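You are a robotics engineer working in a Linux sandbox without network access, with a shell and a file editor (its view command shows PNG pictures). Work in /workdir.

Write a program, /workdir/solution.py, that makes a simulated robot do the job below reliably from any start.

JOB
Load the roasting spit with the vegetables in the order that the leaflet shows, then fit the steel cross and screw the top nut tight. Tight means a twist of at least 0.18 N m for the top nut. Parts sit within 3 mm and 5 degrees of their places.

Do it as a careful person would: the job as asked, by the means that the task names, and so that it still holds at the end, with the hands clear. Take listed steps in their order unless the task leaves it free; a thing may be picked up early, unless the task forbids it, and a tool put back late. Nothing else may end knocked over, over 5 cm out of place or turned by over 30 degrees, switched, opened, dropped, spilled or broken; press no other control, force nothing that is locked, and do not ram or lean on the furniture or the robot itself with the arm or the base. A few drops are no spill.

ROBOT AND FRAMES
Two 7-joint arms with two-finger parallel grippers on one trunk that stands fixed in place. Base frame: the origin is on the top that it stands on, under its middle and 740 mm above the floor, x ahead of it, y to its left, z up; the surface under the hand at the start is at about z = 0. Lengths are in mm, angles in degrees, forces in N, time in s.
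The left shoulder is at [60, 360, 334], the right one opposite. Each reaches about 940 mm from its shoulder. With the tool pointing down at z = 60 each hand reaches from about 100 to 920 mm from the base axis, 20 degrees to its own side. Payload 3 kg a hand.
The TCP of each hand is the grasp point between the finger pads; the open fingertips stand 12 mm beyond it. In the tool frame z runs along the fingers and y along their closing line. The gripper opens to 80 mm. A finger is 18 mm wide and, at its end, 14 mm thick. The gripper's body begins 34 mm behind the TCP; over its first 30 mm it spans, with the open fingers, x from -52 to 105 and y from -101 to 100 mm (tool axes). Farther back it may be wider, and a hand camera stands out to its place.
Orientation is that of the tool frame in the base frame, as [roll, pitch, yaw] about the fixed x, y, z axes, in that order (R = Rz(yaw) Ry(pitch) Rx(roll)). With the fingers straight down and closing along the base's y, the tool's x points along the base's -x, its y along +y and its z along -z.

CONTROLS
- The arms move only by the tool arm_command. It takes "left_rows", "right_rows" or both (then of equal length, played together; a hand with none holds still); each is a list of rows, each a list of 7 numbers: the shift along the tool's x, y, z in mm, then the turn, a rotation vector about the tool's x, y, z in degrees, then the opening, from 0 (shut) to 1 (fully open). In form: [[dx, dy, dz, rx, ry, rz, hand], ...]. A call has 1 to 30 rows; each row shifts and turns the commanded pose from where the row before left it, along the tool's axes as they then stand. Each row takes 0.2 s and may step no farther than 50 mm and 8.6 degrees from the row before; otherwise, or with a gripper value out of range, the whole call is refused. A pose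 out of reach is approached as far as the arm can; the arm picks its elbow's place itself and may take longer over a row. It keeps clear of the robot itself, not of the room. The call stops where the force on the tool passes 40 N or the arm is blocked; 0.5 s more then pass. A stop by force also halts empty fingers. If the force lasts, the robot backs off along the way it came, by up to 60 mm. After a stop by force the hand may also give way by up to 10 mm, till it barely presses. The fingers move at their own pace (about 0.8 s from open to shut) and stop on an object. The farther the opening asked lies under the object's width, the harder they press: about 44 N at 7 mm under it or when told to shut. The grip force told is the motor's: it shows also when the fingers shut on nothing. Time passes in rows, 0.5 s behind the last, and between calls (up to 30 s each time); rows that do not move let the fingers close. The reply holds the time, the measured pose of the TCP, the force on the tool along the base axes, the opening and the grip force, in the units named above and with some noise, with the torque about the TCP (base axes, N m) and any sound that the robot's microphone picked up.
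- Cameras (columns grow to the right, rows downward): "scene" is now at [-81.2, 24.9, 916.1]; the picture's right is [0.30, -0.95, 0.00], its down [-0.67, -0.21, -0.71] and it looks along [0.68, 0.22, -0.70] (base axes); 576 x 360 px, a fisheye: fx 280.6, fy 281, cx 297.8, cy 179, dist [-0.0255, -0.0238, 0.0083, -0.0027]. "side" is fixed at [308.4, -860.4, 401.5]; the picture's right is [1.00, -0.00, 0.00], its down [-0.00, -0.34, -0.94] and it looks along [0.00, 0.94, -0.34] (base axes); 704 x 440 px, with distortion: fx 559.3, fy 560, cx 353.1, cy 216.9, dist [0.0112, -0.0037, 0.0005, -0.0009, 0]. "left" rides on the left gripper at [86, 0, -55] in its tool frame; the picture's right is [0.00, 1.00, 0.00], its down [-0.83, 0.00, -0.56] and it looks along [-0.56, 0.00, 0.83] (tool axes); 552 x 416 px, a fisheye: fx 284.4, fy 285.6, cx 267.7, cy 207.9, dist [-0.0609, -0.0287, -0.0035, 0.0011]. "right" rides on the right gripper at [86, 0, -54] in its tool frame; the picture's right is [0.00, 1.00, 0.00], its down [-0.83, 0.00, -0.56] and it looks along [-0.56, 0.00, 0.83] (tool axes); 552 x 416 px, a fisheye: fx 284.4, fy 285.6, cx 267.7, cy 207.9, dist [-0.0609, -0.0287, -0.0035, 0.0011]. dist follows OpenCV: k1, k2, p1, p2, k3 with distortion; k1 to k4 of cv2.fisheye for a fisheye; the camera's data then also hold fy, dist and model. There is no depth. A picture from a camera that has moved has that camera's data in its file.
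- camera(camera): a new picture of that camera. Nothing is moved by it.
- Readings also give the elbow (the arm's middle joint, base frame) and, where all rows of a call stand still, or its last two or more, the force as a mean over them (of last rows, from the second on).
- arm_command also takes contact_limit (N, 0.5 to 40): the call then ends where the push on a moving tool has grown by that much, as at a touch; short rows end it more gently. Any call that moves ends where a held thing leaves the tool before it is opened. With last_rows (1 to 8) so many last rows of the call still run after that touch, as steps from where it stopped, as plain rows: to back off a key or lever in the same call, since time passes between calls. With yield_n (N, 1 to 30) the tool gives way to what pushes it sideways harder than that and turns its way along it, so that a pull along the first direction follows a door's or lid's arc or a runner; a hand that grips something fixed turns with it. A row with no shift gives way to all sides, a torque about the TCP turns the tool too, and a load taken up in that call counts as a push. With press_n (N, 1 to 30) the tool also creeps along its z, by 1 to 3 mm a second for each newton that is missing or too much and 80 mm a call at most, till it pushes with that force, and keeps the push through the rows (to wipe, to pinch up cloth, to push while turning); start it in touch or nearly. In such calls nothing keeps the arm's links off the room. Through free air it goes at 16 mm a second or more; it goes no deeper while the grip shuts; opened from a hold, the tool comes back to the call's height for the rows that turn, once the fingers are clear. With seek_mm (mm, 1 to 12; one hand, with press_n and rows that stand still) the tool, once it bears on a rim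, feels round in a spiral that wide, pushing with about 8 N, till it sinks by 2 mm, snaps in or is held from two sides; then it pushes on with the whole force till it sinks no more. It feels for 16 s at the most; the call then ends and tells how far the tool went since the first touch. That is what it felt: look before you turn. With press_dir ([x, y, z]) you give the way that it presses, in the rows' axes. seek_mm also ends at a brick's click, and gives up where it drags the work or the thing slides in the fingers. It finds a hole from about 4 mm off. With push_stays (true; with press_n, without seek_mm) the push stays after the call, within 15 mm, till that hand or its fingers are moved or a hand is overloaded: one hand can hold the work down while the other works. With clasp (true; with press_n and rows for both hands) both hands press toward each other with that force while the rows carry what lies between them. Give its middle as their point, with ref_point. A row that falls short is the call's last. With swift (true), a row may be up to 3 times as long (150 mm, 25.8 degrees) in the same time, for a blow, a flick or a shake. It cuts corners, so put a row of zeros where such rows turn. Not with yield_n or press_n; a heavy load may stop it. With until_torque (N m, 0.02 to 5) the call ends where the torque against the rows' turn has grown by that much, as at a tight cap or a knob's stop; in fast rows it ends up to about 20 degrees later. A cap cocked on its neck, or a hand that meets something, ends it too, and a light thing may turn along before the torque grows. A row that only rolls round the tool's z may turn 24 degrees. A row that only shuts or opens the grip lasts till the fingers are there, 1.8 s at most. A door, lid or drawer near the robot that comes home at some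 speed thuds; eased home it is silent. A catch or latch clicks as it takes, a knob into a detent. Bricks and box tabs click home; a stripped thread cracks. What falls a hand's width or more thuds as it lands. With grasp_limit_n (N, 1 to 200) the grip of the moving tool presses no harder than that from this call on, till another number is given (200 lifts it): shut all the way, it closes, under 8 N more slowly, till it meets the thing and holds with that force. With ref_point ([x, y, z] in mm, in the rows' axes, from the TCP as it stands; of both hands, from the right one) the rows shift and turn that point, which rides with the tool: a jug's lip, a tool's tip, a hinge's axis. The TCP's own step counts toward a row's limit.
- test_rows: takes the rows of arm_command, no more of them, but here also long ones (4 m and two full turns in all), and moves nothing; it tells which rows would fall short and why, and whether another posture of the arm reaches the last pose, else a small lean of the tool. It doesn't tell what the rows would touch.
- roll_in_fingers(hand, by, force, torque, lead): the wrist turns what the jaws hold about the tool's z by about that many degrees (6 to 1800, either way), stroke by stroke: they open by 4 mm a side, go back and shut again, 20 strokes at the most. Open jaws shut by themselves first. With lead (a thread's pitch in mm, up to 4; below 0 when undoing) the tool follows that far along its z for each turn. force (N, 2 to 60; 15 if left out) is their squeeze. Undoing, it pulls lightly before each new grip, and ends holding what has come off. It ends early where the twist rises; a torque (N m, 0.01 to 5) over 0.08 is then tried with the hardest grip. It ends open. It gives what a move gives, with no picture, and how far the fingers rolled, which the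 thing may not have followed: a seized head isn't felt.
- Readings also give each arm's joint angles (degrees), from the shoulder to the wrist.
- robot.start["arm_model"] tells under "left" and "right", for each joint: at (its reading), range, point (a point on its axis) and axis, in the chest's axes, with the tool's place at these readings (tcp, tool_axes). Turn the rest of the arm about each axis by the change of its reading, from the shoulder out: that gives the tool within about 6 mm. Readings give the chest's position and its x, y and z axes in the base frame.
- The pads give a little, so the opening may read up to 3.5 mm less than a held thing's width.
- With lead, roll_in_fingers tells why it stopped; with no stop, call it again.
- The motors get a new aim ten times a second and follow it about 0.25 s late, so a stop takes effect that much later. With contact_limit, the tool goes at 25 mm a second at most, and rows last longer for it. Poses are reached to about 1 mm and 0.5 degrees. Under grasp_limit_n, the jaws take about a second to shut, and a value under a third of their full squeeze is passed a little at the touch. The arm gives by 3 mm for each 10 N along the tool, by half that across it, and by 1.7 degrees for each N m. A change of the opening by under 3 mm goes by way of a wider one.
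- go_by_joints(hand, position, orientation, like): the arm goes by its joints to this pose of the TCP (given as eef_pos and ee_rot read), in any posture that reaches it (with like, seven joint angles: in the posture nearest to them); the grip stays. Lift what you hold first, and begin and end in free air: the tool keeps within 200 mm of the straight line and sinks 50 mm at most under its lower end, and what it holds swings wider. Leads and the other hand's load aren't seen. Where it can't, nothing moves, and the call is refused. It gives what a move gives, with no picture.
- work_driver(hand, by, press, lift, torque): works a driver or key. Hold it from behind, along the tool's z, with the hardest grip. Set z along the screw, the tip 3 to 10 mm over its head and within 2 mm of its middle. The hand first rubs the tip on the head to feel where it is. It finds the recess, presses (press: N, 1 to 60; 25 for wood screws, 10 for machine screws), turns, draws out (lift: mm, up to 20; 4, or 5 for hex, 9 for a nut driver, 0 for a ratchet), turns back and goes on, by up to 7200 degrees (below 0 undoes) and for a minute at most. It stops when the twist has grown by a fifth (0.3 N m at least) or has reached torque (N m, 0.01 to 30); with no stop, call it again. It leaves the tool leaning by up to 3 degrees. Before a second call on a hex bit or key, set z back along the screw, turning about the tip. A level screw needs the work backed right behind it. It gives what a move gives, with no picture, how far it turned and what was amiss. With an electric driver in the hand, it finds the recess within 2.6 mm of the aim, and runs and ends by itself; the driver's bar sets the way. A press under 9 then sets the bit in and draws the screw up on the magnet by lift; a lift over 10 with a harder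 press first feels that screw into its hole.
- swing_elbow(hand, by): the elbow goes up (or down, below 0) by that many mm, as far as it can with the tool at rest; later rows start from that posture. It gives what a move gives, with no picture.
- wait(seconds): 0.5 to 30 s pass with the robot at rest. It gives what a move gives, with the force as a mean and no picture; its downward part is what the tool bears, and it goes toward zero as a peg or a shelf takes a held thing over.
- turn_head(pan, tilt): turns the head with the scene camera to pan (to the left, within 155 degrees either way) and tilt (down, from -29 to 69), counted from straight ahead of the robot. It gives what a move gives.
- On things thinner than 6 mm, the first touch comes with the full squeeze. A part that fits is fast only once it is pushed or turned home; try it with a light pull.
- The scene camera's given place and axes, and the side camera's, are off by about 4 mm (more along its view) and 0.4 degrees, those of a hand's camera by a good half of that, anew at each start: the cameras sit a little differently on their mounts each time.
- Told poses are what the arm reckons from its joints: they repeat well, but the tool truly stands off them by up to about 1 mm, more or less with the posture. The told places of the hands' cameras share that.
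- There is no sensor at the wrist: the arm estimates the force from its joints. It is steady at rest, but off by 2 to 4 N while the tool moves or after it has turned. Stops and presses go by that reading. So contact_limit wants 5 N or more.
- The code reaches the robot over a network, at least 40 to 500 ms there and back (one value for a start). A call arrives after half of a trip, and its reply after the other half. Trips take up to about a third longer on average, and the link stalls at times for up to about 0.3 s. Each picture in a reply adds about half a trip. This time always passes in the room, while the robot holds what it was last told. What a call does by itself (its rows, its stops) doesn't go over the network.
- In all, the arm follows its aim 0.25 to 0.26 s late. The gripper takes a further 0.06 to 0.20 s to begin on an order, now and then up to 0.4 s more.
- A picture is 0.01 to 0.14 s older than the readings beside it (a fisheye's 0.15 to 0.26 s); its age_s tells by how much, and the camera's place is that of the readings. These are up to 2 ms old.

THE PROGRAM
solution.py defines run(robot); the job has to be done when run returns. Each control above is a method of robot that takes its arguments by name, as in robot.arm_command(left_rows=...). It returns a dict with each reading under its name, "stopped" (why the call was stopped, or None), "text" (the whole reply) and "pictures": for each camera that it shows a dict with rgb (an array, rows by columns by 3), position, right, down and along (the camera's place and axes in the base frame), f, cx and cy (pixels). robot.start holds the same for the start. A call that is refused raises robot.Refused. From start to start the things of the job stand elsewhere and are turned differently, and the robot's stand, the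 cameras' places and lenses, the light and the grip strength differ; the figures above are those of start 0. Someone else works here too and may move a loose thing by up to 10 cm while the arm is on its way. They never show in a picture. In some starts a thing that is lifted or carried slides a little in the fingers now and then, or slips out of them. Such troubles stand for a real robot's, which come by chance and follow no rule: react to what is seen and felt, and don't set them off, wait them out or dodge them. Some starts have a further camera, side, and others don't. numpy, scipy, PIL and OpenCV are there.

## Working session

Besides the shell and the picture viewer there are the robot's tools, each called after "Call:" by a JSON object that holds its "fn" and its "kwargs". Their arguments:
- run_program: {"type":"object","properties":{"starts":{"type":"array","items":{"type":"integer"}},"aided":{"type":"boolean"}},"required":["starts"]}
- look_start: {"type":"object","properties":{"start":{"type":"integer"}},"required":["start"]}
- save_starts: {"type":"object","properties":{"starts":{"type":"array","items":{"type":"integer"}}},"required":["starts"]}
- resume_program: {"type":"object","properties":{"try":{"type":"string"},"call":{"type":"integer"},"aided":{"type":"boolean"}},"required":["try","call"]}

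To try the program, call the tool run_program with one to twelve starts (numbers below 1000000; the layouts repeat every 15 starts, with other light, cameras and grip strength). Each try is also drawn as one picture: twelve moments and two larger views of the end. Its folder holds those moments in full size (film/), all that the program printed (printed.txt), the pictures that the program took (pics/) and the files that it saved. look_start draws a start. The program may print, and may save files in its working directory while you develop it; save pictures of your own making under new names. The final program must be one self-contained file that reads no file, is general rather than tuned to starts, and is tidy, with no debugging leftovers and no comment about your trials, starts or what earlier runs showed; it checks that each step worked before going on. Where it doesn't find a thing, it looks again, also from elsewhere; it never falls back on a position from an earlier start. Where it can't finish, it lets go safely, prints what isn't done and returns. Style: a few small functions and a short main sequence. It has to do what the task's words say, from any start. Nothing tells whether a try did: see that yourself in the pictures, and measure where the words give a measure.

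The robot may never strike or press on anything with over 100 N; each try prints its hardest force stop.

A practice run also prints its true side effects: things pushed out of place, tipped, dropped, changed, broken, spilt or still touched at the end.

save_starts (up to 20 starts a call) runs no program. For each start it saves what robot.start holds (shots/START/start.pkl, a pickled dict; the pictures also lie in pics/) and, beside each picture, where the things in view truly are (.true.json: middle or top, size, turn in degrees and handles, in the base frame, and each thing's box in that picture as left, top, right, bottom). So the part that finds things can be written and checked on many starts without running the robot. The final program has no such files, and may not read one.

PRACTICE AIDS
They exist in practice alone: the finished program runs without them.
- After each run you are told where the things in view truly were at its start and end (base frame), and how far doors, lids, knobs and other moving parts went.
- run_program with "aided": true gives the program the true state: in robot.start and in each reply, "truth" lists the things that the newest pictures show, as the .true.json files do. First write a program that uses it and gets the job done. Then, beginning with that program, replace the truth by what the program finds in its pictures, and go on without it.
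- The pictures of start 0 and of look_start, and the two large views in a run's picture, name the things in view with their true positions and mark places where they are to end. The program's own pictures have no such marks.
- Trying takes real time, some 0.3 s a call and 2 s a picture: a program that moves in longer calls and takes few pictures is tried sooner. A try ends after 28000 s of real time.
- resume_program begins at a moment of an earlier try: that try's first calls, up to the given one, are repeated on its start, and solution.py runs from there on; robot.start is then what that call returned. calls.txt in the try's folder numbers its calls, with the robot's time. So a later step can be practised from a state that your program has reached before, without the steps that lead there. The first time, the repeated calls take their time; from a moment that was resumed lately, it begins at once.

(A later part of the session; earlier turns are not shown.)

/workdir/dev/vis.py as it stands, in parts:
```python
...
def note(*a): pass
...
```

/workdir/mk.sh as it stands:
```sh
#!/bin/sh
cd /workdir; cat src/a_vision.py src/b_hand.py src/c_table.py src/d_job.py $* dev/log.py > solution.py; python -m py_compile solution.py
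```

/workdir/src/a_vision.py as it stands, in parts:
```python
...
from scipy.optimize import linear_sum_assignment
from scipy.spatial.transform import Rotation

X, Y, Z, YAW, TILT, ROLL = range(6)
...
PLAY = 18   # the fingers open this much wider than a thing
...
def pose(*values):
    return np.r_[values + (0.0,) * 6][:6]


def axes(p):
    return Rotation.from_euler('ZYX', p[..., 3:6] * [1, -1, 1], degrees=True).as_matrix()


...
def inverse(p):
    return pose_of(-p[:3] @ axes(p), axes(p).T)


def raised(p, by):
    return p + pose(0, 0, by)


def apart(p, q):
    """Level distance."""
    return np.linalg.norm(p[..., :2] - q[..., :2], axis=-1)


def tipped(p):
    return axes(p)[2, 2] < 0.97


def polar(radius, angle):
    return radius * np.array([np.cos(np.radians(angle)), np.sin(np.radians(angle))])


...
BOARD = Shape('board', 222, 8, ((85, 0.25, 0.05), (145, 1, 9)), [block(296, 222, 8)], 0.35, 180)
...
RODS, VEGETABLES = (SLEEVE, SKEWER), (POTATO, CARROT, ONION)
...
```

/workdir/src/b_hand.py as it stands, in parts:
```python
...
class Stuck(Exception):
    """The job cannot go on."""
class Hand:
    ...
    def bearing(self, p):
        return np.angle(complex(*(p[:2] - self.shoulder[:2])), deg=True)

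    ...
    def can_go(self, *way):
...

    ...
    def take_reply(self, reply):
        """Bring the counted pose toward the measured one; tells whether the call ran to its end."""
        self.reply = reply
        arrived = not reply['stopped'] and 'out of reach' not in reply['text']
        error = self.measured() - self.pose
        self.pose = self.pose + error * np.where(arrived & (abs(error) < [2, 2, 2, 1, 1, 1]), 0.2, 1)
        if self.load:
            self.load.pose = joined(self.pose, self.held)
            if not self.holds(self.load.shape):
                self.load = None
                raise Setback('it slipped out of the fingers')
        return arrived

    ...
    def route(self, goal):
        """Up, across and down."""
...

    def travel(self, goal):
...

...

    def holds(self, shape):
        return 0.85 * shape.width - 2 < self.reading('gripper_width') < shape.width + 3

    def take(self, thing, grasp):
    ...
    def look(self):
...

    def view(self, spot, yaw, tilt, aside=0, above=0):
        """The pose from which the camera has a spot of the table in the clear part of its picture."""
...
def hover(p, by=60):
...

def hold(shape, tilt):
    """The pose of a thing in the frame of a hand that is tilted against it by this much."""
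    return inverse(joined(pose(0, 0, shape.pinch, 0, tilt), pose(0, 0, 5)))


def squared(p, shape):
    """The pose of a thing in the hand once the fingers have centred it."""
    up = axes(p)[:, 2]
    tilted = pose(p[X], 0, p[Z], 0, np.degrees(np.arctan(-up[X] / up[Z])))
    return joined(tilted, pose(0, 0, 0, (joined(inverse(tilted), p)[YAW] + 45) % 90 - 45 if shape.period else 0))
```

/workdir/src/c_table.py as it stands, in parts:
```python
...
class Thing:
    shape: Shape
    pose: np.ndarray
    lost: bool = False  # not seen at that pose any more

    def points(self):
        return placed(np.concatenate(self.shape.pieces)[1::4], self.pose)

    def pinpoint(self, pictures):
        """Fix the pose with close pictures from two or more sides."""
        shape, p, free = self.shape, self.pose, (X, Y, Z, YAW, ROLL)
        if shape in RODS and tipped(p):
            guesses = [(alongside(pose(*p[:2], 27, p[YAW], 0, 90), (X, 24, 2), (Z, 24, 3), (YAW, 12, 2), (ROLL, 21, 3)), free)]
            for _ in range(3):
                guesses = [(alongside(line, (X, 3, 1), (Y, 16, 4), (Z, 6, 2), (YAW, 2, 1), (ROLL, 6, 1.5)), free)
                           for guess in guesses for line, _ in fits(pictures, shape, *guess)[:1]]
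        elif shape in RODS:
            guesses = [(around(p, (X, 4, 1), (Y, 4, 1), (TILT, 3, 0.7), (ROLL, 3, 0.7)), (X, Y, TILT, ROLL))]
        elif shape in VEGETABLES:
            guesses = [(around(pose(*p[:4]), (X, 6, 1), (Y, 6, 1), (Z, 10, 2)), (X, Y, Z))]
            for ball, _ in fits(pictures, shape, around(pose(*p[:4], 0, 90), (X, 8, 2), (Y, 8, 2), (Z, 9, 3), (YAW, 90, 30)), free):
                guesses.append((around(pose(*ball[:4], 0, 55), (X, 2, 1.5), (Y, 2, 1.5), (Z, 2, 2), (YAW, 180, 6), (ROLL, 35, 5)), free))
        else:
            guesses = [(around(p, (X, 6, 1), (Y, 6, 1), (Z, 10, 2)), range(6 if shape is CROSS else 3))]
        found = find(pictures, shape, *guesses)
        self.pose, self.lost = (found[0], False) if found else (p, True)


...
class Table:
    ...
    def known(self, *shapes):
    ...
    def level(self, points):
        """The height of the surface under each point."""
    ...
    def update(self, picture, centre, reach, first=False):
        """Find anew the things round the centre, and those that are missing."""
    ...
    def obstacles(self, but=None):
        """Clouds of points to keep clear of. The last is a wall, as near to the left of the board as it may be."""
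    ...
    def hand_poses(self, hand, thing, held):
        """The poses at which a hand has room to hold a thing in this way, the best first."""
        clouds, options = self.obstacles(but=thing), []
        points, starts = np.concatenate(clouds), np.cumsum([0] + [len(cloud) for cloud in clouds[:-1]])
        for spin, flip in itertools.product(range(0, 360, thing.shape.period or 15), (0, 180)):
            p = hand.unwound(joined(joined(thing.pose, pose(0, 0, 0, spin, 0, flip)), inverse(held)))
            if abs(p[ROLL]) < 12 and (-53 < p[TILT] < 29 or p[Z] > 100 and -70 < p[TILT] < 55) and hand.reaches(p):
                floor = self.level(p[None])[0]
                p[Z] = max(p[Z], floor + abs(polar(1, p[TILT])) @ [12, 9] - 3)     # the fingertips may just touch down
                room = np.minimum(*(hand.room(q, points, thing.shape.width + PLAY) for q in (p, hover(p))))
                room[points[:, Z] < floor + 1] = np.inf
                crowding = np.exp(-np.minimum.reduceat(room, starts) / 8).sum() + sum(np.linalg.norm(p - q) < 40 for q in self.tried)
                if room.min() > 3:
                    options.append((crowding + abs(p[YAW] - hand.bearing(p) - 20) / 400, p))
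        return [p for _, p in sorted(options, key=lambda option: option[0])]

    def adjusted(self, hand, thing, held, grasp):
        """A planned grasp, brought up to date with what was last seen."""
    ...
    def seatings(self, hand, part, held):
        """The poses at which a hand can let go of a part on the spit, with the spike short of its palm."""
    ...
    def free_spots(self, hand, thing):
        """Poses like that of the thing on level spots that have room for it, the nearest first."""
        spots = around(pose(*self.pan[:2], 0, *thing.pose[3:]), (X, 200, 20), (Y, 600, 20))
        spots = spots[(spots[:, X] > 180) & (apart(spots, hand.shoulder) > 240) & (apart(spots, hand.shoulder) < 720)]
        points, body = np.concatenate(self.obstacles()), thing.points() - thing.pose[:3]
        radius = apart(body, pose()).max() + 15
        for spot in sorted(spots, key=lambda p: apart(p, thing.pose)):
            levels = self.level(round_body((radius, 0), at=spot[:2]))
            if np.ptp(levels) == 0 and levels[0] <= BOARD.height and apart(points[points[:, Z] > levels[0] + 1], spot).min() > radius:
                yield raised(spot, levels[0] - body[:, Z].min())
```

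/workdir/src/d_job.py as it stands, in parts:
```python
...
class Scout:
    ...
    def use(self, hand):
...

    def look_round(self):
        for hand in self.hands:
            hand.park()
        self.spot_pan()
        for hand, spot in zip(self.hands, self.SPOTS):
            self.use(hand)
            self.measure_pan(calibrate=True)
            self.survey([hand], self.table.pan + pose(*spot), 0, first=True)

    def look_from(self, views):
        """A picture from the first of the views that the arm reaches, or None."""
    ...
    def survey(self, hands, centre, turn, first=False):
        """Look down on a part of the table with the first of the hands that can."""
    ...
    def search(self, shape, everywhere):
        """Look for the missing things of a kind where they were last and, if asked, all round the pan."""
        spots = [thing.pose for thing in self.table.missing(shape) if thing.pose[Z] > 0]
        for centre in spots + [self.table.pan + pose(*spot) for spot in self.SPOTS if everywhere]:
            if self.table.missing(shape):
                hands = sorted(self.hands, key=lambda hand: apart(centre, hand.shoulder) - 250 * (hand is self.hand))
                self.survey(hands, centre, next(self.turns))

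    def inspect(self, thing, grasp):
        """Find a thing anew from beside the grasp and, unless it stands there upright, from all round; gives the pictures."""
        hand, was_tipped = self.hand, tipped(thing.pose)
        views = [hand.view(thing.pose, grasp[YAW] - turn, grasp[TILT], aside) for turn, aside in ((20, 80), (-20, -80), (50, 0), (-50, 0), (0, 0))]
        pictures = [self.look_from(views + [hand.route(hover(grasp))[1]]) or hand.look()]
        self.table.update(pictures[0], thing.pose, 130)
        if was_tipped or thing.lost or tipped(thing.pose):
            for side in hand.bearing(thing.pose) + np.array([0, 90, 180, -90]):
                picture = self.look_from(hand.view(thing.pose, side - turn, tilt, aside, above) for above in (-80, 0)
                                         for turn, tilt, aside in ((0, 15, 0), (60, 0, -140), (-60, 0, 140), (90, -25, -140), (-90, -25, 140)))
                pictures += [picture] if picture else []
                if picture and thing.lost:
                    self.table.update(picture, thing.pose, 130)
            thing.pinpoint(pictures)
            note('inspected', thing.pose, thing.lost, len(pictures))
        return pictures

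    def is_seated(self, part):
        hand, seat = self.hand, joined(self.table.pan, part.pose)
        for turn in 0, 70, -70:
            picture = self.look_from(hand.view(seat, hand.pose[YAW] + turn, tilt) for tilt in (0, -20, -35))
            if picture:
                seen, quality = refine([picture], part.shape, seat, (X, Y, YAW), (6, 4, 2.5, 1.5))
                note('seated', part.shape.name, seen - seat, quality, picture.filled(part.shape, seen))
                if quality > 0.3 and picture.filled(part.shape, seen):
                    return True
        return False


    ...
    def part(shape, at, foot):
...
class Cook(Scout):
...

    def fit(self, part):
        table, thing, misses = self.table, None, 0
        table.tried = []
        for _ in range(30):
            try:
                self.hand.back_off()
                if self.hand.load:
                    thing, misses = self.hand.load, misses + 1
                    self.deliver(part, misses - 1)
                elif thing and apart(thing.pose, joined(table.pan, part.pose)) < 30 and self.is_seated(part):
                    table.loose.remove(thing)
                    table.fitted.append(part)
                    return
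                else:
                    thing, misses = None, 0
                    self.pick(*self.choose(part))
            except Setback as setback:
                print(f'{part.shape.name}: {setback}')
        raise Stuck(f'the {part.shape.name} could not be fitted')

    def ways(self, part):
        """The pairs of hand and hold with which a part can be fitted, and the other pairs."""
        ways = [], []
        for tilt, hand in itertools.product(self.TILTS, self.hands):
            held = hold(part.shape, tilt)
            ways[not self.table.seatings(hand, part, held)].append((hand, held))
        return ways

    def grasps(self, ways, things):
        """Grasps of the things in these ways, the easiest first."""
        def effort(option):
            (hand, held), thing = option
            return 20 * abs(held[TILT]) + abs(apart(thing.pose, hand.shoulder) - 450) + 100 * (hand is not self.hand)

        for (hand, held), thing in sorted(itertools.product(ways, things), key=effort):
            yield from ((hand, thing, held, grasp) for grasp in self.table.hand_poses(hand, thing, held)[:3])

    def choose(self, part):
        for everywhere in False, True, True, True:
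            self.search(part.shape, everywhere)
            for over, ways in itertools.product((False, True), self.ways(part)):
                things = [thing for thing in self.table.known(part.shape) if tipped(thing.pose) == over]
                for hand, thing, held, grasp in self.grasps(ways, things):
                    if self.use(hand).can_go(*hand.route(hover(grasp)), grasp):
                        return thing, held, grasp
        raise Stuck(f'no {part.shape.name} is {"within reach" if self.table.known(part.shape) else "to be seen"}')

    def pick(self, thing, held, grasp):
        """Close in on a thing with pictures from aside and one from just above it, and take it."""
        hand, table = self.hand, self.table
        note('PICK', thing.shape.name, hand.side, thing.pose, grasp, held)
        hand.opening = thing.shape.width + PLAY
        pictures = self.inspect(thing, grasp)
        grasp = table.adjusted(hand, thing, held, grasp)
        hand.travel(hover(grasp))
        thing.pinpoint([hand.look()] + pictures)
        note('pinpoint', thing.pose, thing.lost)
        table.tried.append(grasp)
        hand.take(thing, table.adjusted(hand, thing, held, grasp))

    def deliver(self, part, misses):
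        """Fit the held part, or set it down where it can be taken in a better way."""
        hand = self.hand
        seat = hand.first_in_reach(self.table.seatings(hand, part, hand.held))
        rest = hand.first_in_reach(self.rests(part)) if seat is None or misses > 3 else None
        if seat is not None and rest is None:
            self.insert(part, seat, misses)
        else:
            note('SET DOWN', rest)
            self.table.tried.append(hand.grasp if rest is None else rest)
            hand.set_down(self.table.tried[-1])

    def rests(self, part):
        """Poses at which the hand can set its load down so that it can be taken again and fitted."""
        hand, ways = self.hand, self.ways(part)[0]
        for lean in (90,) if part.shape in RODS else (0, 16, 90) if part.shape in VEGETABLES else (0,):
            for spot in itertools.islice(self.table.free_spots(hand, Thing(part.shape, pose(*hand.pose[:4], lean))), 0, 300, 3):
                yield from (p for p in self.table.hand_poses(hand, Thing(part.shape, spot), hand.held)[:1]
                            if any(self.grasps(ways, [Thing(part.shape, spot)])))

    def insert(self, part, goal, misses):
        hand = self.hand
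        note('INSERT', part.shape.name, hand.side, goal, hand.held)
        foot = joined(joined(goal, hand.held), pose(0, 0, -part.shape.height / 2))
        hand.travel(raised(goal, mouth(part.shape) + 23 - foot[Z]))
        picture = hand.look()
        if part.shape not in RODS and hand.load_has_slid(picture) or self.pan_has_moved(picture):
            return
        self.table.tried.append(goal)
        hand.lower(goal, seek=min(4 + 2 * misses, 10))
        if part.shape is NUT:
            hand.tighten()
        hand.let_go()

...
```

```bash
cd /workdir && python - <<'E'
p='src/d_job.py'; s=open(p).read()
a=s.index('    def inspect('); b=s.index('    def is_seated(')
s=s[:a]+'''    def look_aside(self, thing, grasp):
        """Find an upright thing and its neighbours anew, from beside the planned grasp."""
        hand = self.hand
        views = [hand.view(thing.pose, grasp[YAW] - turn, grasp[TILT], aside) for turn, aside in ((20, 80), (-20, -80), (50, 0), (-50, 0), (0, 0))]
        thing.pictures = [self.look_from(views + [hand.route(hover(grasp))[1]]) or hand.look()]
        self.table.update(thing.pictures[0], thing.pose, 130)

    def look_all_round(self, thing):
        """Make out how a thing lies that has tipped over."""
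        hand = self.use(min(self.hands, key=lambda hand: self.effort(hand, thing.pose)))
        slants = (0, 15, 0), (60, 0, -140), (-60, 0, 140), (90, -25, -140), (-90, -25, 140), (180, -50, 0)
        pictures = [self.look_from(hand.view(thing.pose, hand.bearing(thing.pose) + side - turn, tilt, aside, above)
                                   for above in (-80, 0) for turn, tilt, aside in slants) for side in (-90, 0, 90, 180)]
        thing.pictures = [picture for picture in pictures if picture] or [hand.look()]
        thing.pinpoint(thing.pictures)
        note('inspected', thing.pose, thing.lost, len(thing.pictures))

'''+s[b:]
s=s.replace('''    def look_round(self):''','''    def effort(self, hand, p):
        return abs(apart(p, hand.shoulder) - 450) + 100 * (hand is not self.hand)

    def look_round(self):''').replace('look_round','get_bearings')
s=s.replace('''                hands = sorted(self.hands, key=lambda hand: apart(centre, hand.shoulder) - 250 * (hand is self.hand))
                self.survey(hands, centre, next(self.turns))
''','''                self.survey(sorted(self.hands, key=lambda hand: self.effort(hand, centre)), centre, next(self.turns))
''')
a=s.index('    TILTS = '); b=s.index('    def fit(')
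s=s[:a]+s[b:]
a=s.index('    def ways('); b=s.index('    def deliver(')
s=s[:a]+'''    def ways(self, part):
        """The pairs of hand and hold with which a part can be fitted, and the other pairs."""
        ways = [], []
        for hand, held in itertools.product(self.hands, holds(part.shape)):
            ways[not self.table.seatings(hand, part, held)].append((hand, held))
        return ways

    def grasps(self, ways, things):
        """Grasps of the things in these ways, the easiest first."""
        def effort(option):
            (hand, held), thing = option
            return 20 * abs(held[TILT:]).sum() + self.effort(hand, thing.pose)

        for (hand, held), thing in sorted(itertools.product(ways, things), key=effort):
            yield from ((hand, thing, held, grasp) for grasp in self.table.hand_poses(hand, thing, held)[:3])

    def candidates(self, shape):
        """Groups of things of a kind: the upright ones, then each tipped one, then what a wider search brings."""
        for everywhere in False, True, True, True:
            self.search(shape, everywhere)
            yield [thing for thing in self.table.known(shape) if not tipped(thing.pose)]
            for thing in self.table.known(shape):
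                if tipped(thing.pose):
                    self.look_all_round(thing)
                    yield [] if thing.lost else [thing]

    def choose(self, part):
        for things in filter(None, self.candidates(part.shape)):
            for ways in self.ways(part):
                for hand, thing, held, grasp in self.grasps(ways, things):
                    if self.use(hand).can_go(*hand.route(hover(grasp)), grasp):
                        return thing, held, grasp
        raise Stuck(f'no {part.shape.name} is {"within reach" if self.table.known(part.shape) else "to be seen"}')

    def pick(self, thing, held, grasp):
        """Close in on a thing with pictures from aside and one from just above it, and take it."""
        hand, table = self.hand, self.table
        note('PICK', thing.shape.name, hand.side, thing.pose, grasp, held)
        table.tried.append(grasp)
        hand.opening = thing.shape.width + PLAY
        if not tipped(thing.pose):
            self.look_aside(thing, grasp)
            grasp = table.adjusted(hand, thing, held, grasp)
        hand.travel(hover(grasp))
        thing.pinpoint([hand.look()] + thing.pictures)
        note('pinpoint', thing.pose, thing.lost)
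        hand.take(thing, table.adjusted(hand, thing, held, grasp))

'''+s[b:]
a=s.index('    def rests('); b=s.index('    def insert(')
s=s[:a]+'''    def rests(self, part):
        """Poses at which the hand can set its load down, upright or lying, so that it can be taken again and fitted."""
        hand, shape, ways = self.hand, part.shape, self.ways(part)[0]
        lean = np.clip(-hand.held[TILT], -50, 26) + hand.held[TILT]
        upright = [(hand.pose[YAW] + turn, lean) for turn in (0, 120, 240) if shape not in RODS and abs(lean) + abs(hand.held[ROLL]) < 17]
        for angles in upright + [(yaw, 90) for yaw in (0, 90, 45, 135) if shape in RODS + VEGETABLES]:
            for spot in itertools.islice(self.table.free_spots(hand, Thing(shape, pose(*hand.pose[:3], *angles))), 0, 240, 3):
                rest = Thing(shape, spot)
                yield from (p for p in self.table.hand_poses(hand, rest, hand.held)[:1] if any(self.grasps(ways, [rest])))

'''+s[b:]
open(p,'w').write(s)

p='src/b_hand.py'; s=open(p).read()
a=s.index('def hold(shape'); b=s.index('def squared(')
s=s[:a]+'''def holds(shape):
    """The poses that a thing can have in the hand's frame when it is taken."""
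    hands = [pose(0, 0, shape.pinch, 0, tilt) for tilt in (-80, -64, -54, -46, -40, -32, -24, -12, 0, 20, 30, 40, 60, 80)]
    hands += [pose(0, 0, along, 0, tilt) for along in (28, 0) for tilt in (-80, -64, 60, 80) if shape in RODS]
    hands += [pose(0, 0, 0, 0, 0, 90)] if shape in VEGETABLES else []
    return [inverse(hover(p, 5)) for p in hands]


'''+s[b:]
s=s.replace('''    tilted = pose(p[X], 0, p[Z], 0, np.deg''','''    if abs(up[Y]) > 0.7:
        return pose(p[X], 0, p[Z], 0, 0, 90)
    tilted = pose(p[X], 0, p[Z], 0, np.deg''')
s=s.replace("def holds(self, shape)","def feels(self, shape)").replace("self.holds(","self.feels(")
open(p,'w').write(s)

p='src/c_table.py'; s=open(p).read()
s=s.replace('''    lost: bool = False  # not seen at that pose any more
''','''    lost: bool = False      # not seen at that pose any more
    pictures: list = None   # the last close pictures of it
''')
s=s.replace("if abs(p[ROLL]) < 12 and","if abs(p[ROLL]) < 17 and")
s=s.replace("p[Z] = max(p[Z], floor + abs(polar(1, p[TILT])) @ [12, 9] - 3)     # the fingertips may just touch down","p[Z] = max(p[Z], floor + abs(axes(p)[2]) @ [9, thing.shape.width / 2 + 14, 12] - 3)     # the fingertips may just touch down")
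s=s.replace("options.append((crowding + abs(p[YAW] - hand.bearing(p) - 20) / 400, p))","options.append((crowding + abs(p[YAW] - hand.bearing(p) - 20) / 400 + abs(p[ROLL]) / 15, p))")
a=s.index("        points, body = np.concatenate(self.obstacles()), thing.points()")
s=s[:a]+'''        points, body = np.concatenate(self.obstacles()), thing.points() - thing.pose[:3]
        others = KDTree(points[(points[:, Z] > BOARD.height) | (self.level(points) != BOARD.height), :2])
        for spot in sorted(spots, key=lambda p: apart(p, thing.pose)):
            levels = self.level(body + spot[:3])
            if np.ptp(levels) == 0 and levels[0] <= BOARD.height and others.query(body[:, :2] + spot[:2])[0].min() > 15:
                yield raised(spot, levels[0] - body[:, Z].min())
'''
open(p,'w').write(s)
p='src/a_vision.py'; s=open(p).read()
s=s.replace("from scipy.spatial.transform","from scipy.spatial import KDTree\nfrom scipy.spatial.transform")
open(p,'w').write(s)
E
sed -n '/def free_spots/,$p' src/c_table.py
```

```text
    def free_spots(self, hand, thing):
        """Poses like that of the thing on level spots that have room for it, the nearest first."""
        spots = around(pose(*self.pan[:2], 0, *thing.pose[3:]), (X, 200, 20), (Y, 600, 20))
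        spots = spots[(spots[:, X] > 180) & (apart(spots, hand.shoulder) > 240) & (apart(spots, hand.shoulder) < 720)]
        points, body = np.concatenate(self.obstacles()), thing.points() - thing.pose[:3]
        others = KDTree(points[(points[:, Z] > BOARD.height) | (self.level(points) != BOARD.height), :2])
        for spot in sorted(spots, key=lambda p: apart(p, thing.pose)):
            levels = self.level(body + spot[:3])
            if np.ptp(levels) == 0 and levels[0] <= BOARD.height and others.query(body[:, :2] + spot[:2])[0].min() > 15:
                yield raised(spot, levels[0] - body[:, Z].min())
```

```bash
cd /workdir; ls; cat mk.sh; wc -l src/*.py dev/log.py; cat src/a_vision.py
```

```text
__pycache__
dev
mk.sh
old
pics
runs
shots
solution.py
src
start0
v
#!/bin/sh
cd /workdir; cat src/a_vision.py src/b_hand.py src/c_table.py src/d_job.py $* dev/log.py > solution.py; python -m py_compile solution.py
  329 src/a_vision.py
  255 src/b_hand.py
  178 src/c_table.py
  266 src/d_job.py
   33 dev/log.py
 1061 total
"""Load the roasting spit as its leaflet shows, fit the steel cross and tighten the top nut.

A pose is [x, y, z, yaw, tilt, roll] in mm and degrees: of a thing's middle, or of a hand's TCP.
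A hand with all angles at 0 points down, its camera looking along +x; a tilt below 0 brings the camera on top.
"""
import contextlib
import copy
import itertools
from dataclasses import dataclass, replace

import cv2
import numpy as np
from scipy.optimize import linear_sum_assignment
from scipy.spatial import KDTree
from scipy.spatial.transform import Rotation

X, Y, Z, YAW, TILT, ROLL = range(6)
SAFE = 225  # a TCP at this height clears everything on the table
PLAY = 18   # the fingers open this much wider than a thing


# ---------------------------------------------------------------- geometry and shapes

def pose(*values):
    return np.r_[values + (0.0,) * 6][:6]


def axes(p):
    return Rotation.from_euler('ZYX', p[..., 3:6] * [1, -1, 1], degrees=True).as_matrix()


def placed(points, p):
    """Points of a thing at one pose, or at each of several."""
    return np.asarray(points, float) @ np.swapaxes(axes(p), -1, -2) + p[..., None, :3]


def pose_of(position, matrix):
    yaw, tilt, roll = np.arctan2(matrix[[1, 2, 2], [0, 0, 1]], [matrix[0, 0], np.hypot(*matrix[:2, 0]), matrix[2, 2]])
    return np.r_[position, np.degrees([yaw, tilt, roll])]


def joined(frame, p):
    """A pose given in a frame, as seen from outside that frame."""
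    return pose_of(placed([p[:3]], frame)[0], axes(frame) @ axes(p))


def inverse(p):
    return pose_of(-p[:3] @ axes(p), axes(p).T)


def raised(p, by):
    return p + pose(0, 0, by)


def apart(p, q):
    """Level distance."""
    return np.linalg.norm(p[..., :2] - q[..., :2], axis=-1)


def tipped(p):
    return axes(p)[2, 2] < 0.97


def polar(radius, angle):
    return radius * np.array([np.cos(np.radians(angle)), np.sin(np.radians(angle))])


def round_body(*profile, at=(0, 0)):
    """Points of a body of revolution whose profile is given as (radius, z) pairs."""
    return np.array([[*(at + polar(r, a)), z] for r, z in profile for a in range(0, 360, 6)])


def rod(radius, bottom, top, *ends, at=(0, 0)):
    return round_body(*[(radius, z) for z in np.linspace(bottom, top, 8)], *ends, at=at)


def block(length, width, height):
    """Points on the two level faces of a block."""
    steps = np.linspace(-0.5, 0.5, 31)
    return np.array([[x * length, y * width, z * height] for z in (-0.5, 0.5) for x in steps for y in steps])


@dataclass(eq=False)
class Shape:
    name: str
    width: float        # where the fingers take it
    height: float
    colour: tuple       # lowest and highest hue, saturation and brightness
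    pieces: list        # convex clouds of points whose outlines show as edges
    least: float        # the share of the outline that must show
    period: float = 0   # the turn after which it looks the same again; 0 if round
    pinch: float = 0    # how far above its middle the fingers take it

    @property
    def radius(self):
        return apart(np.concatenate(self.pieces), pose()).max()


def vegetable(name, width, flat, height, colour):
    profile = [(np.sqrt(width ** 2 - (width ** 2 - flat ** 2) * t * t) / 2, t * height / 2) for t in np.linspace(-1, 1, 13)]
    return Shape(name, width, height, colour, [round_body(*profile), round_body(profile[-1]), round_body((4.8, height / 2))], 0.45)


DARK = (-90, 0, 0), (270, 1, 0.45)
BLACK = (-90, 0, 0), (270, 0.4, 0.45)
ANY = (-90, 0, 0), (270, 1, 9)
SOCKETS = [polar(58, a) for a in (45, 135, 225, 315)]   # far left, near left, near right, far right
PAN_FLOOR, SOCKET_TOP, SKEWER_TOP, POST_TOP = 12, 38.2, 162, 176
POST = rod(4, 40, POST_TOP - 3, (2.5, POST_TOP))
PAN = Shape('pan', 198, 0, DARK, [round_body((98.7, 27))] + [round_body((11.1, SOCKET_TOP), at=s) for s in SOCKETS], 0.25, 90)
LEAFLET = Shape('leaflet', 428, 0, ANY, [block(302, 428, 0)], 0.4)
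BOARD = Shape('board', 222, 8, ((85, 0.25, 0.05), (145, 1, 9)), [block(296, 222, 8)], 0.35, 180)
RACK = Shape('rack', 60, 34, ((20, 0.45, 0.1), (40, 1, 9)), [block(219.5, 59.7, 34)], 0.5, 180)
SLEEVE = Shape('sleeve', 18, 135, DARK, [rod(9, -67.5, 67.5)], 0.55, pinch=55.5)
SKEWER = Shape('skewer', 6, 150, ANY, [rod(3, -71, 71, (1, -75), (1, 75))], 0.25, pinch=55)
POTATO = vegetable('potato', 40, 25.2, 38, ((36, 0.3, 0.1), (65, 1, 9)))
CARROT = vegetable('carrot', 31.6, 31.4, 28, ((5, 0.45, 0.1), (36, 1, 9)))
ONION = vegetable('onion', 40, 23.4, 34, ((-60, 0.18, 0.05), (3, 1, 9)))
CROSS = Shape('cross', 28, 19, ANY, [round_body((14, 9.5)), round_body((4.4, 9.5))]
              + [round_body((r, -2.5), at=s) for s in SOCKETS for r in (11, 3.6)]
              + [placed(block(96, 12, 0), pose(0, 0, -3.5, a)) for a in (45, 135)], 0.42, 90, pinch=4.5)
NUT = Shape('nut', 33, 20, BLACK, [round_body((16.5, -4), (16.5, 10))], 0.7, pinch=3)
RODS, VEGETABLES = (SLEEVE, SKEWER), (POTATO, CARROT, ONION)


def fallen_rod(shape, p):
    return shape in RODS and tipped(p)


# ---------------------------------------------------------------- seeing

class Picture:
    """A white-balanced fisheye picture with the strength and direction of its edges."""

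    def __init__(self, data):
        self.position = np.array(data['position'], float)
        self.axes = Rotation.from_matrix(np.transpose([data['right'], data['down'], data['along']])).as_matrix()
        self.focal, self.centre = np.array([data['f'], data['fy']]), np.array([data['cx'], data['cy']])
        self.lens = [*data['dist'][::-1], 1]
        rgb = cv2.GaussianBlur(np.float32(data['rgb']), (0, 0), 0.8)
        grey = rgb.min(axis=2)
        self.rgb = rgb = rgb / np.median(rgb[grey >= np.percentile(grey, 85)], axis=0)
        self.hsv = cv2.cvtColor(rgb + 0.03, cv2.COLOR_RGB2HSV)
        self.hsv[..., 0] = (self.hsv[..., 0] + 90) % 360 - 90
        down, right = np.gradient(rgb, axis=(0, 1))
        edges = ((right + 1j * down) ** 2).sum(axis=2)
        self.edges, self.noise = np.dstack([edges.real, edges.imag]), 10 * np.median(abs(edges))
        grain = sum(e / (abs(e) + self.noise) for e in (edges, cv2.GaussianBlur(self.edges, (0, 0), 1) @ [1, 1j])) / 2
        self.grain = np.pad(grain[1:-1, 1:-1], 1)

    def moved(self, position, camera_axes):
        other = copy.copy(self)
        other.position, other.axes = position, camera_axes
        return other

    def corrected(self, error):
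        """The same picture with its camera shifted and turned along its own axes."""
        return self.moved(self.position + self.axes @ error[:3], self.axes @ axes(error)) if error.any() else self

    def project(self, points):
        """Pixels of points, as complex numbers: column + 1j * row."""
        x, y, z = np.moveaxis(np.float32((points - self.position) @ self.axes), -1, 0)
        off_axis = np.hypot(x, y) + 1e-6
        angle = np.minimum(np.arctan2(off_axis, z), 1.3)
        scale = angle * np.polyval(self.lens, angle ** 2) / off_axis
        return x * scale * self.focal[0] + self.centre[0] + 1j * (y * scale * self.focal[1] + self.centre[1])

    def shows(self, points):
        """Whether the points lie in the part of a hand camera's picture that the fingers leave clear."""
        pixels = self.project(points)
        off_centre = (pixels - complex(*self.centre)) / self.focal[0]
        return np.all((pixels.imag > 0) & (off_centre.imag < 0.26) & (abs(off_centre) < 0.85))

    def facing(self, shape, p):
        """The pieces of a shape that show, and how much they tell: a vegetable shows one cut face at most."""
        if shape not in VEGETABLES:
            return shape.pieces, 1
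        eye = (self.position - p[:3]) @ axes(p)
        if abs(eye[Z]) - shape.height / 2 < 0.25 * np.linalg.norm(eye):
            return shape.pieces[:1], 0.8
        return [piece * np.sign(eye[Z]) for piece in shape.pieces], 1

    def outline(self, shape, p):
        """Points along the outlines of a shape and a step further along each, in the shape's own axes."""
        points, further = [], []
        for piece in self.facing(shape, p)[0]:
            pixels = self.project(placed(piece, p))
            hull = cv2.convexHull(np.float32(np.c_[pixels.real, pixels.imag]), returnPoints=False).ravel()
            hull = np.r_[hull, hull[0]]
            run = np.r_[0, np.cumsum(abs(np.diff(pixels[hull])))]
            stations = np.linspace(0, run[-1], int(4 * run[-1] ** 0.5) + 1, endpoint=False)
            for out, step in (points, 0), (further, 0.3):
                out.append(np.transpose([np.interp(stations + step, run, c) for c in piece[hull].T]))
        return np.array([np.concatenate(points), np.concatenate(further)])

    def trace(self, outline, p):
        """Pixels and normals of an outline."""
        pixels, further = (self.project(placed(points, p)) for points in outline)
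        return pixels, 1j * np.exp(1j * np.angle(further - pixels))

    def follows(self, outline, poses, probes):
        """How well the edges follow an outline at each pose: 1 fully, 0 by chance."""
        pixels, normals = self.trace(outline[:, ::outline.shape[1] // probes + 1], poses)
        return (lookup(self.grain, pixels) * normals.conj() ** 2).real.sum(axis=1) / max(pixels.shape[1], 1)

    def match(self, shape, poses, probes=120):
        """How well the shape shows at each pose."""
        cells = np.rint((poses - np.median(poses, axis=0)) / [150, 150, 150, 30, 30, 30]) @ 40.0 ** np.arange(6)
        scores = np.zeros(len(poses))
        for cell in cells == np.unique(cells)[:, None]:
            usual = poses[cell].mean(axis=0)
            outline = self.outline(shape, usual)
            scores[cell] = self.follows(outline, poses[cell], probes) * self.facing(shape, usual)[1]
            if fallen_rod(shape, usual):
                scores[cell] -= self.unlike_rod(shape, outline, poses[cell], probes)
        return scores

    def unlike_rod(self, shape, outline, poses, probes):
        """What speaks against a fallen rod: edges that run on past its ends or, for a skewer, unlike ground on its sides."""
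        ends = outline[:, abs(abs(outline[0, :, Z]) - shape.height / 2 + 22) < 14]
        beyond = self.follows(ends + np.sign(ends) * [0, 0, 40], poses, probes // 2)
        sides = [[(x, 0, z) for z in np.linspace(-60, 60, probes // 5)] for x in (-8, 8)]
        one, other = (lookup(self.rgb, self.project(placed(side, poses))) for side in sides)
        border = np.mean(abs(one - other).sum(axis=2) > 0.15 * (one + other).sum(axis=2), axis=1)
        return np.maximum(beyond, 0) + 0.4 * border * (shape is SKEWER)

    def nearest_edges(self, pixels, normals, span):
        """The strongest edge within span pixels along each normal, and its weight."""
        steps = np.arange(-span, span + 0.05, 0.1)
        probes = pixels[:, None] + normals[:, None] * steps
        edges = cv2.remap(self.edges, np.float32(probes.real), np.float32(probes.imag), cv2.INTER_CUBIC)
        strength = np.maximum((edges @ [1, 1j] * normals[:, None].conj() ** 2).real, 0)
        best, peak = steps[strength.argmax(axis=1)], strength.max(axis=1)
        return pixels + normals * best, peak / (peak + self.noise) * (abs(best) < span - 0.05)

    def coloured(self, shape, points):
        """The share of the shape's colour round each point."""
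        return lookup(cv2.blur(cv2.inRange(self.hsv, *shape.colour) / 255, (7, 7)), self.project(points))

    def filled(self, shape, p):
        """Whether the shape's colour fills most of its outline."""
        inner = np.multiply.outer([0.4, 0.6, 0.8], self.outline(shape, p)[0])
        return self.coloured(shape, placed(inner, p)).mean() > 0.5


def lookup(image, pixels):
    rows, columns = image.shape[:2]
    return image[np.clip(np.rint(pixels.imag), 0, rows - 1).astype(int), np.clip(np.rint(pixels.real), 0, columns - 1).astype(int)]


def around(p, *ranges):
    """A grid of poses round p; each range is (coordinate, reach, step)."""
    offsets = [np.zeros(1)] * 6
    for coordinate, reach, step in ranges:
        offsets[coordinate] = step * np.arange(-(reach // step), reach // step + 1)
    return p + np.stack(np.meshgrid(*offsets, indexing='ij'), axis=-1).reshape(-1, 6)


def alongside(p, *ranges):
    """Like around, but the shifts turn with the yaw of each pose."""
    poses = around(pose(0, 0, *p[2:]), *ranges)
    spots = complex(*p[:2]) + poses[:, :2] @ [1, 1j] * np.exp(1j * np.radians(poses[:, YAW]))
    return np.c_[spots.real, spots.imag, poses[:, 2:]]


def refine(pictures, shape, p, free, spans=(4, 2.5, 1.5)):
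    """Fit the free coordinates of a pose to the edges; gives the pose and the share of the outline that fits.

    Six more coordinates behind the pose stand for an error in the camera's mount."""
    select = np.eye(len(p))[list(free)]
    for span in spans:
        seen = []
        for picture in pictures:
            outline = picture.outline(shape, p)
            pixels, normals = picture.corrected(p[6:]).trace(outline, p)
            seen.append((picture, outline[0], normals, *picture.nearest_edges(pixels, normals, span)))
        weights = np.concatenate([s[-1] for s in seen])
        distances = np.concatenate([np.linalg.norm(placed(s[1], p) - s[0].position, axis=1) for s in seen])

        def misfit(change):
            trial = p + change @ select
            return np.concatenate([((picture.corrected(trial[6:]).project(placed(points, trial)) - edges) / normals).real
                                   for picture, points, normals, edges, _ in seen])

        change = robust_fit(misfit, weights, len(select))
        quality = np.mean(weights * (abs(misfit(change)) < np.maximum(1, 200 / distances)))
        p = p + change @ select
    return p, quality * np.mean([picture.facing(shape, p)[1] for picture in pictures])


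def robust_fit(misfit, weights, size):
    """The small change that brings most of the misfits to zero."""
    start, change = misfit(np.zeros(size)), np.zeros(size)
    slopes = np.transpose([(misfit(step) - start) / 0.1 for step in 0.1 * np.eye(size)])
    for scale in np.geomspace(3, 0.4, 12):
        trust = weights / (1 + ((start + slopes @ change) / scale) ** 2)
        change = -np.linalg.solve(slopes.T * trust @ slopes + 0.1 * np.eye(size), slopes.T * trust @ start)
    return change


def fits(pictures, shape, poses, free, most=1):
    """Refine those of the poses at which the shape shows best; gives pairs of pose and quality."""
    def match(some, probes=120):
        return np.mean([picture.match(shape, some, probes) for picture in pictures], axis=0)

    if len(poses) > 30000:
        poses = poses[np.argsort(match(poses, 16))[-10000:]]
    scores, found = match(poses) if len(poses) else [0], []
    while np.max(scores) > 0.15 and len(found) < most + 3:
        best = poses[scores.argmax()]
        p, quality = refine(pictures, shape, best, free)
        if fallen_rod(shape, best): note('R',shape.name,len(pictures),best,round(scores.max(),2))
        found.append((best, scores.max()) if fallen_rod(shape, best) else (p, quality))
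        scores[apart(poses, best) < (50 if fallen_rod(shape, best) else 10 + shape.width / 2)] = 0
    return found


def find(pictures, shape, *guesses, most=1):
    """The poses at which the shape shows well enough, the best first.

    Each guess is some poses and their free coordinates; the likeliest guess comes first."""
    ranked = [(0.06 * rank - quality, *p) for rank, guess in enumerate(guesses) for p, quality in fits(pictures, shape, *guess, most)
              if (note('      fit', shape.name, len(pictures), p, round(quality, 2), pictures[0].filled(shape, p)) if quality > 0.3 and not fallen_rod(shape,p) else 0) or 1
              if quality > (0.45 if fallen_rod(shape, p) else shape.least) and pictures[0].filled(shape, p)]
    found = []
    for p in np.reshape(sorted(ranked), (-1, 7))[:, 1:]:
        if all(apart(p, other) > 25 for other in found):
            found.append(p)
    return found[:most]
```

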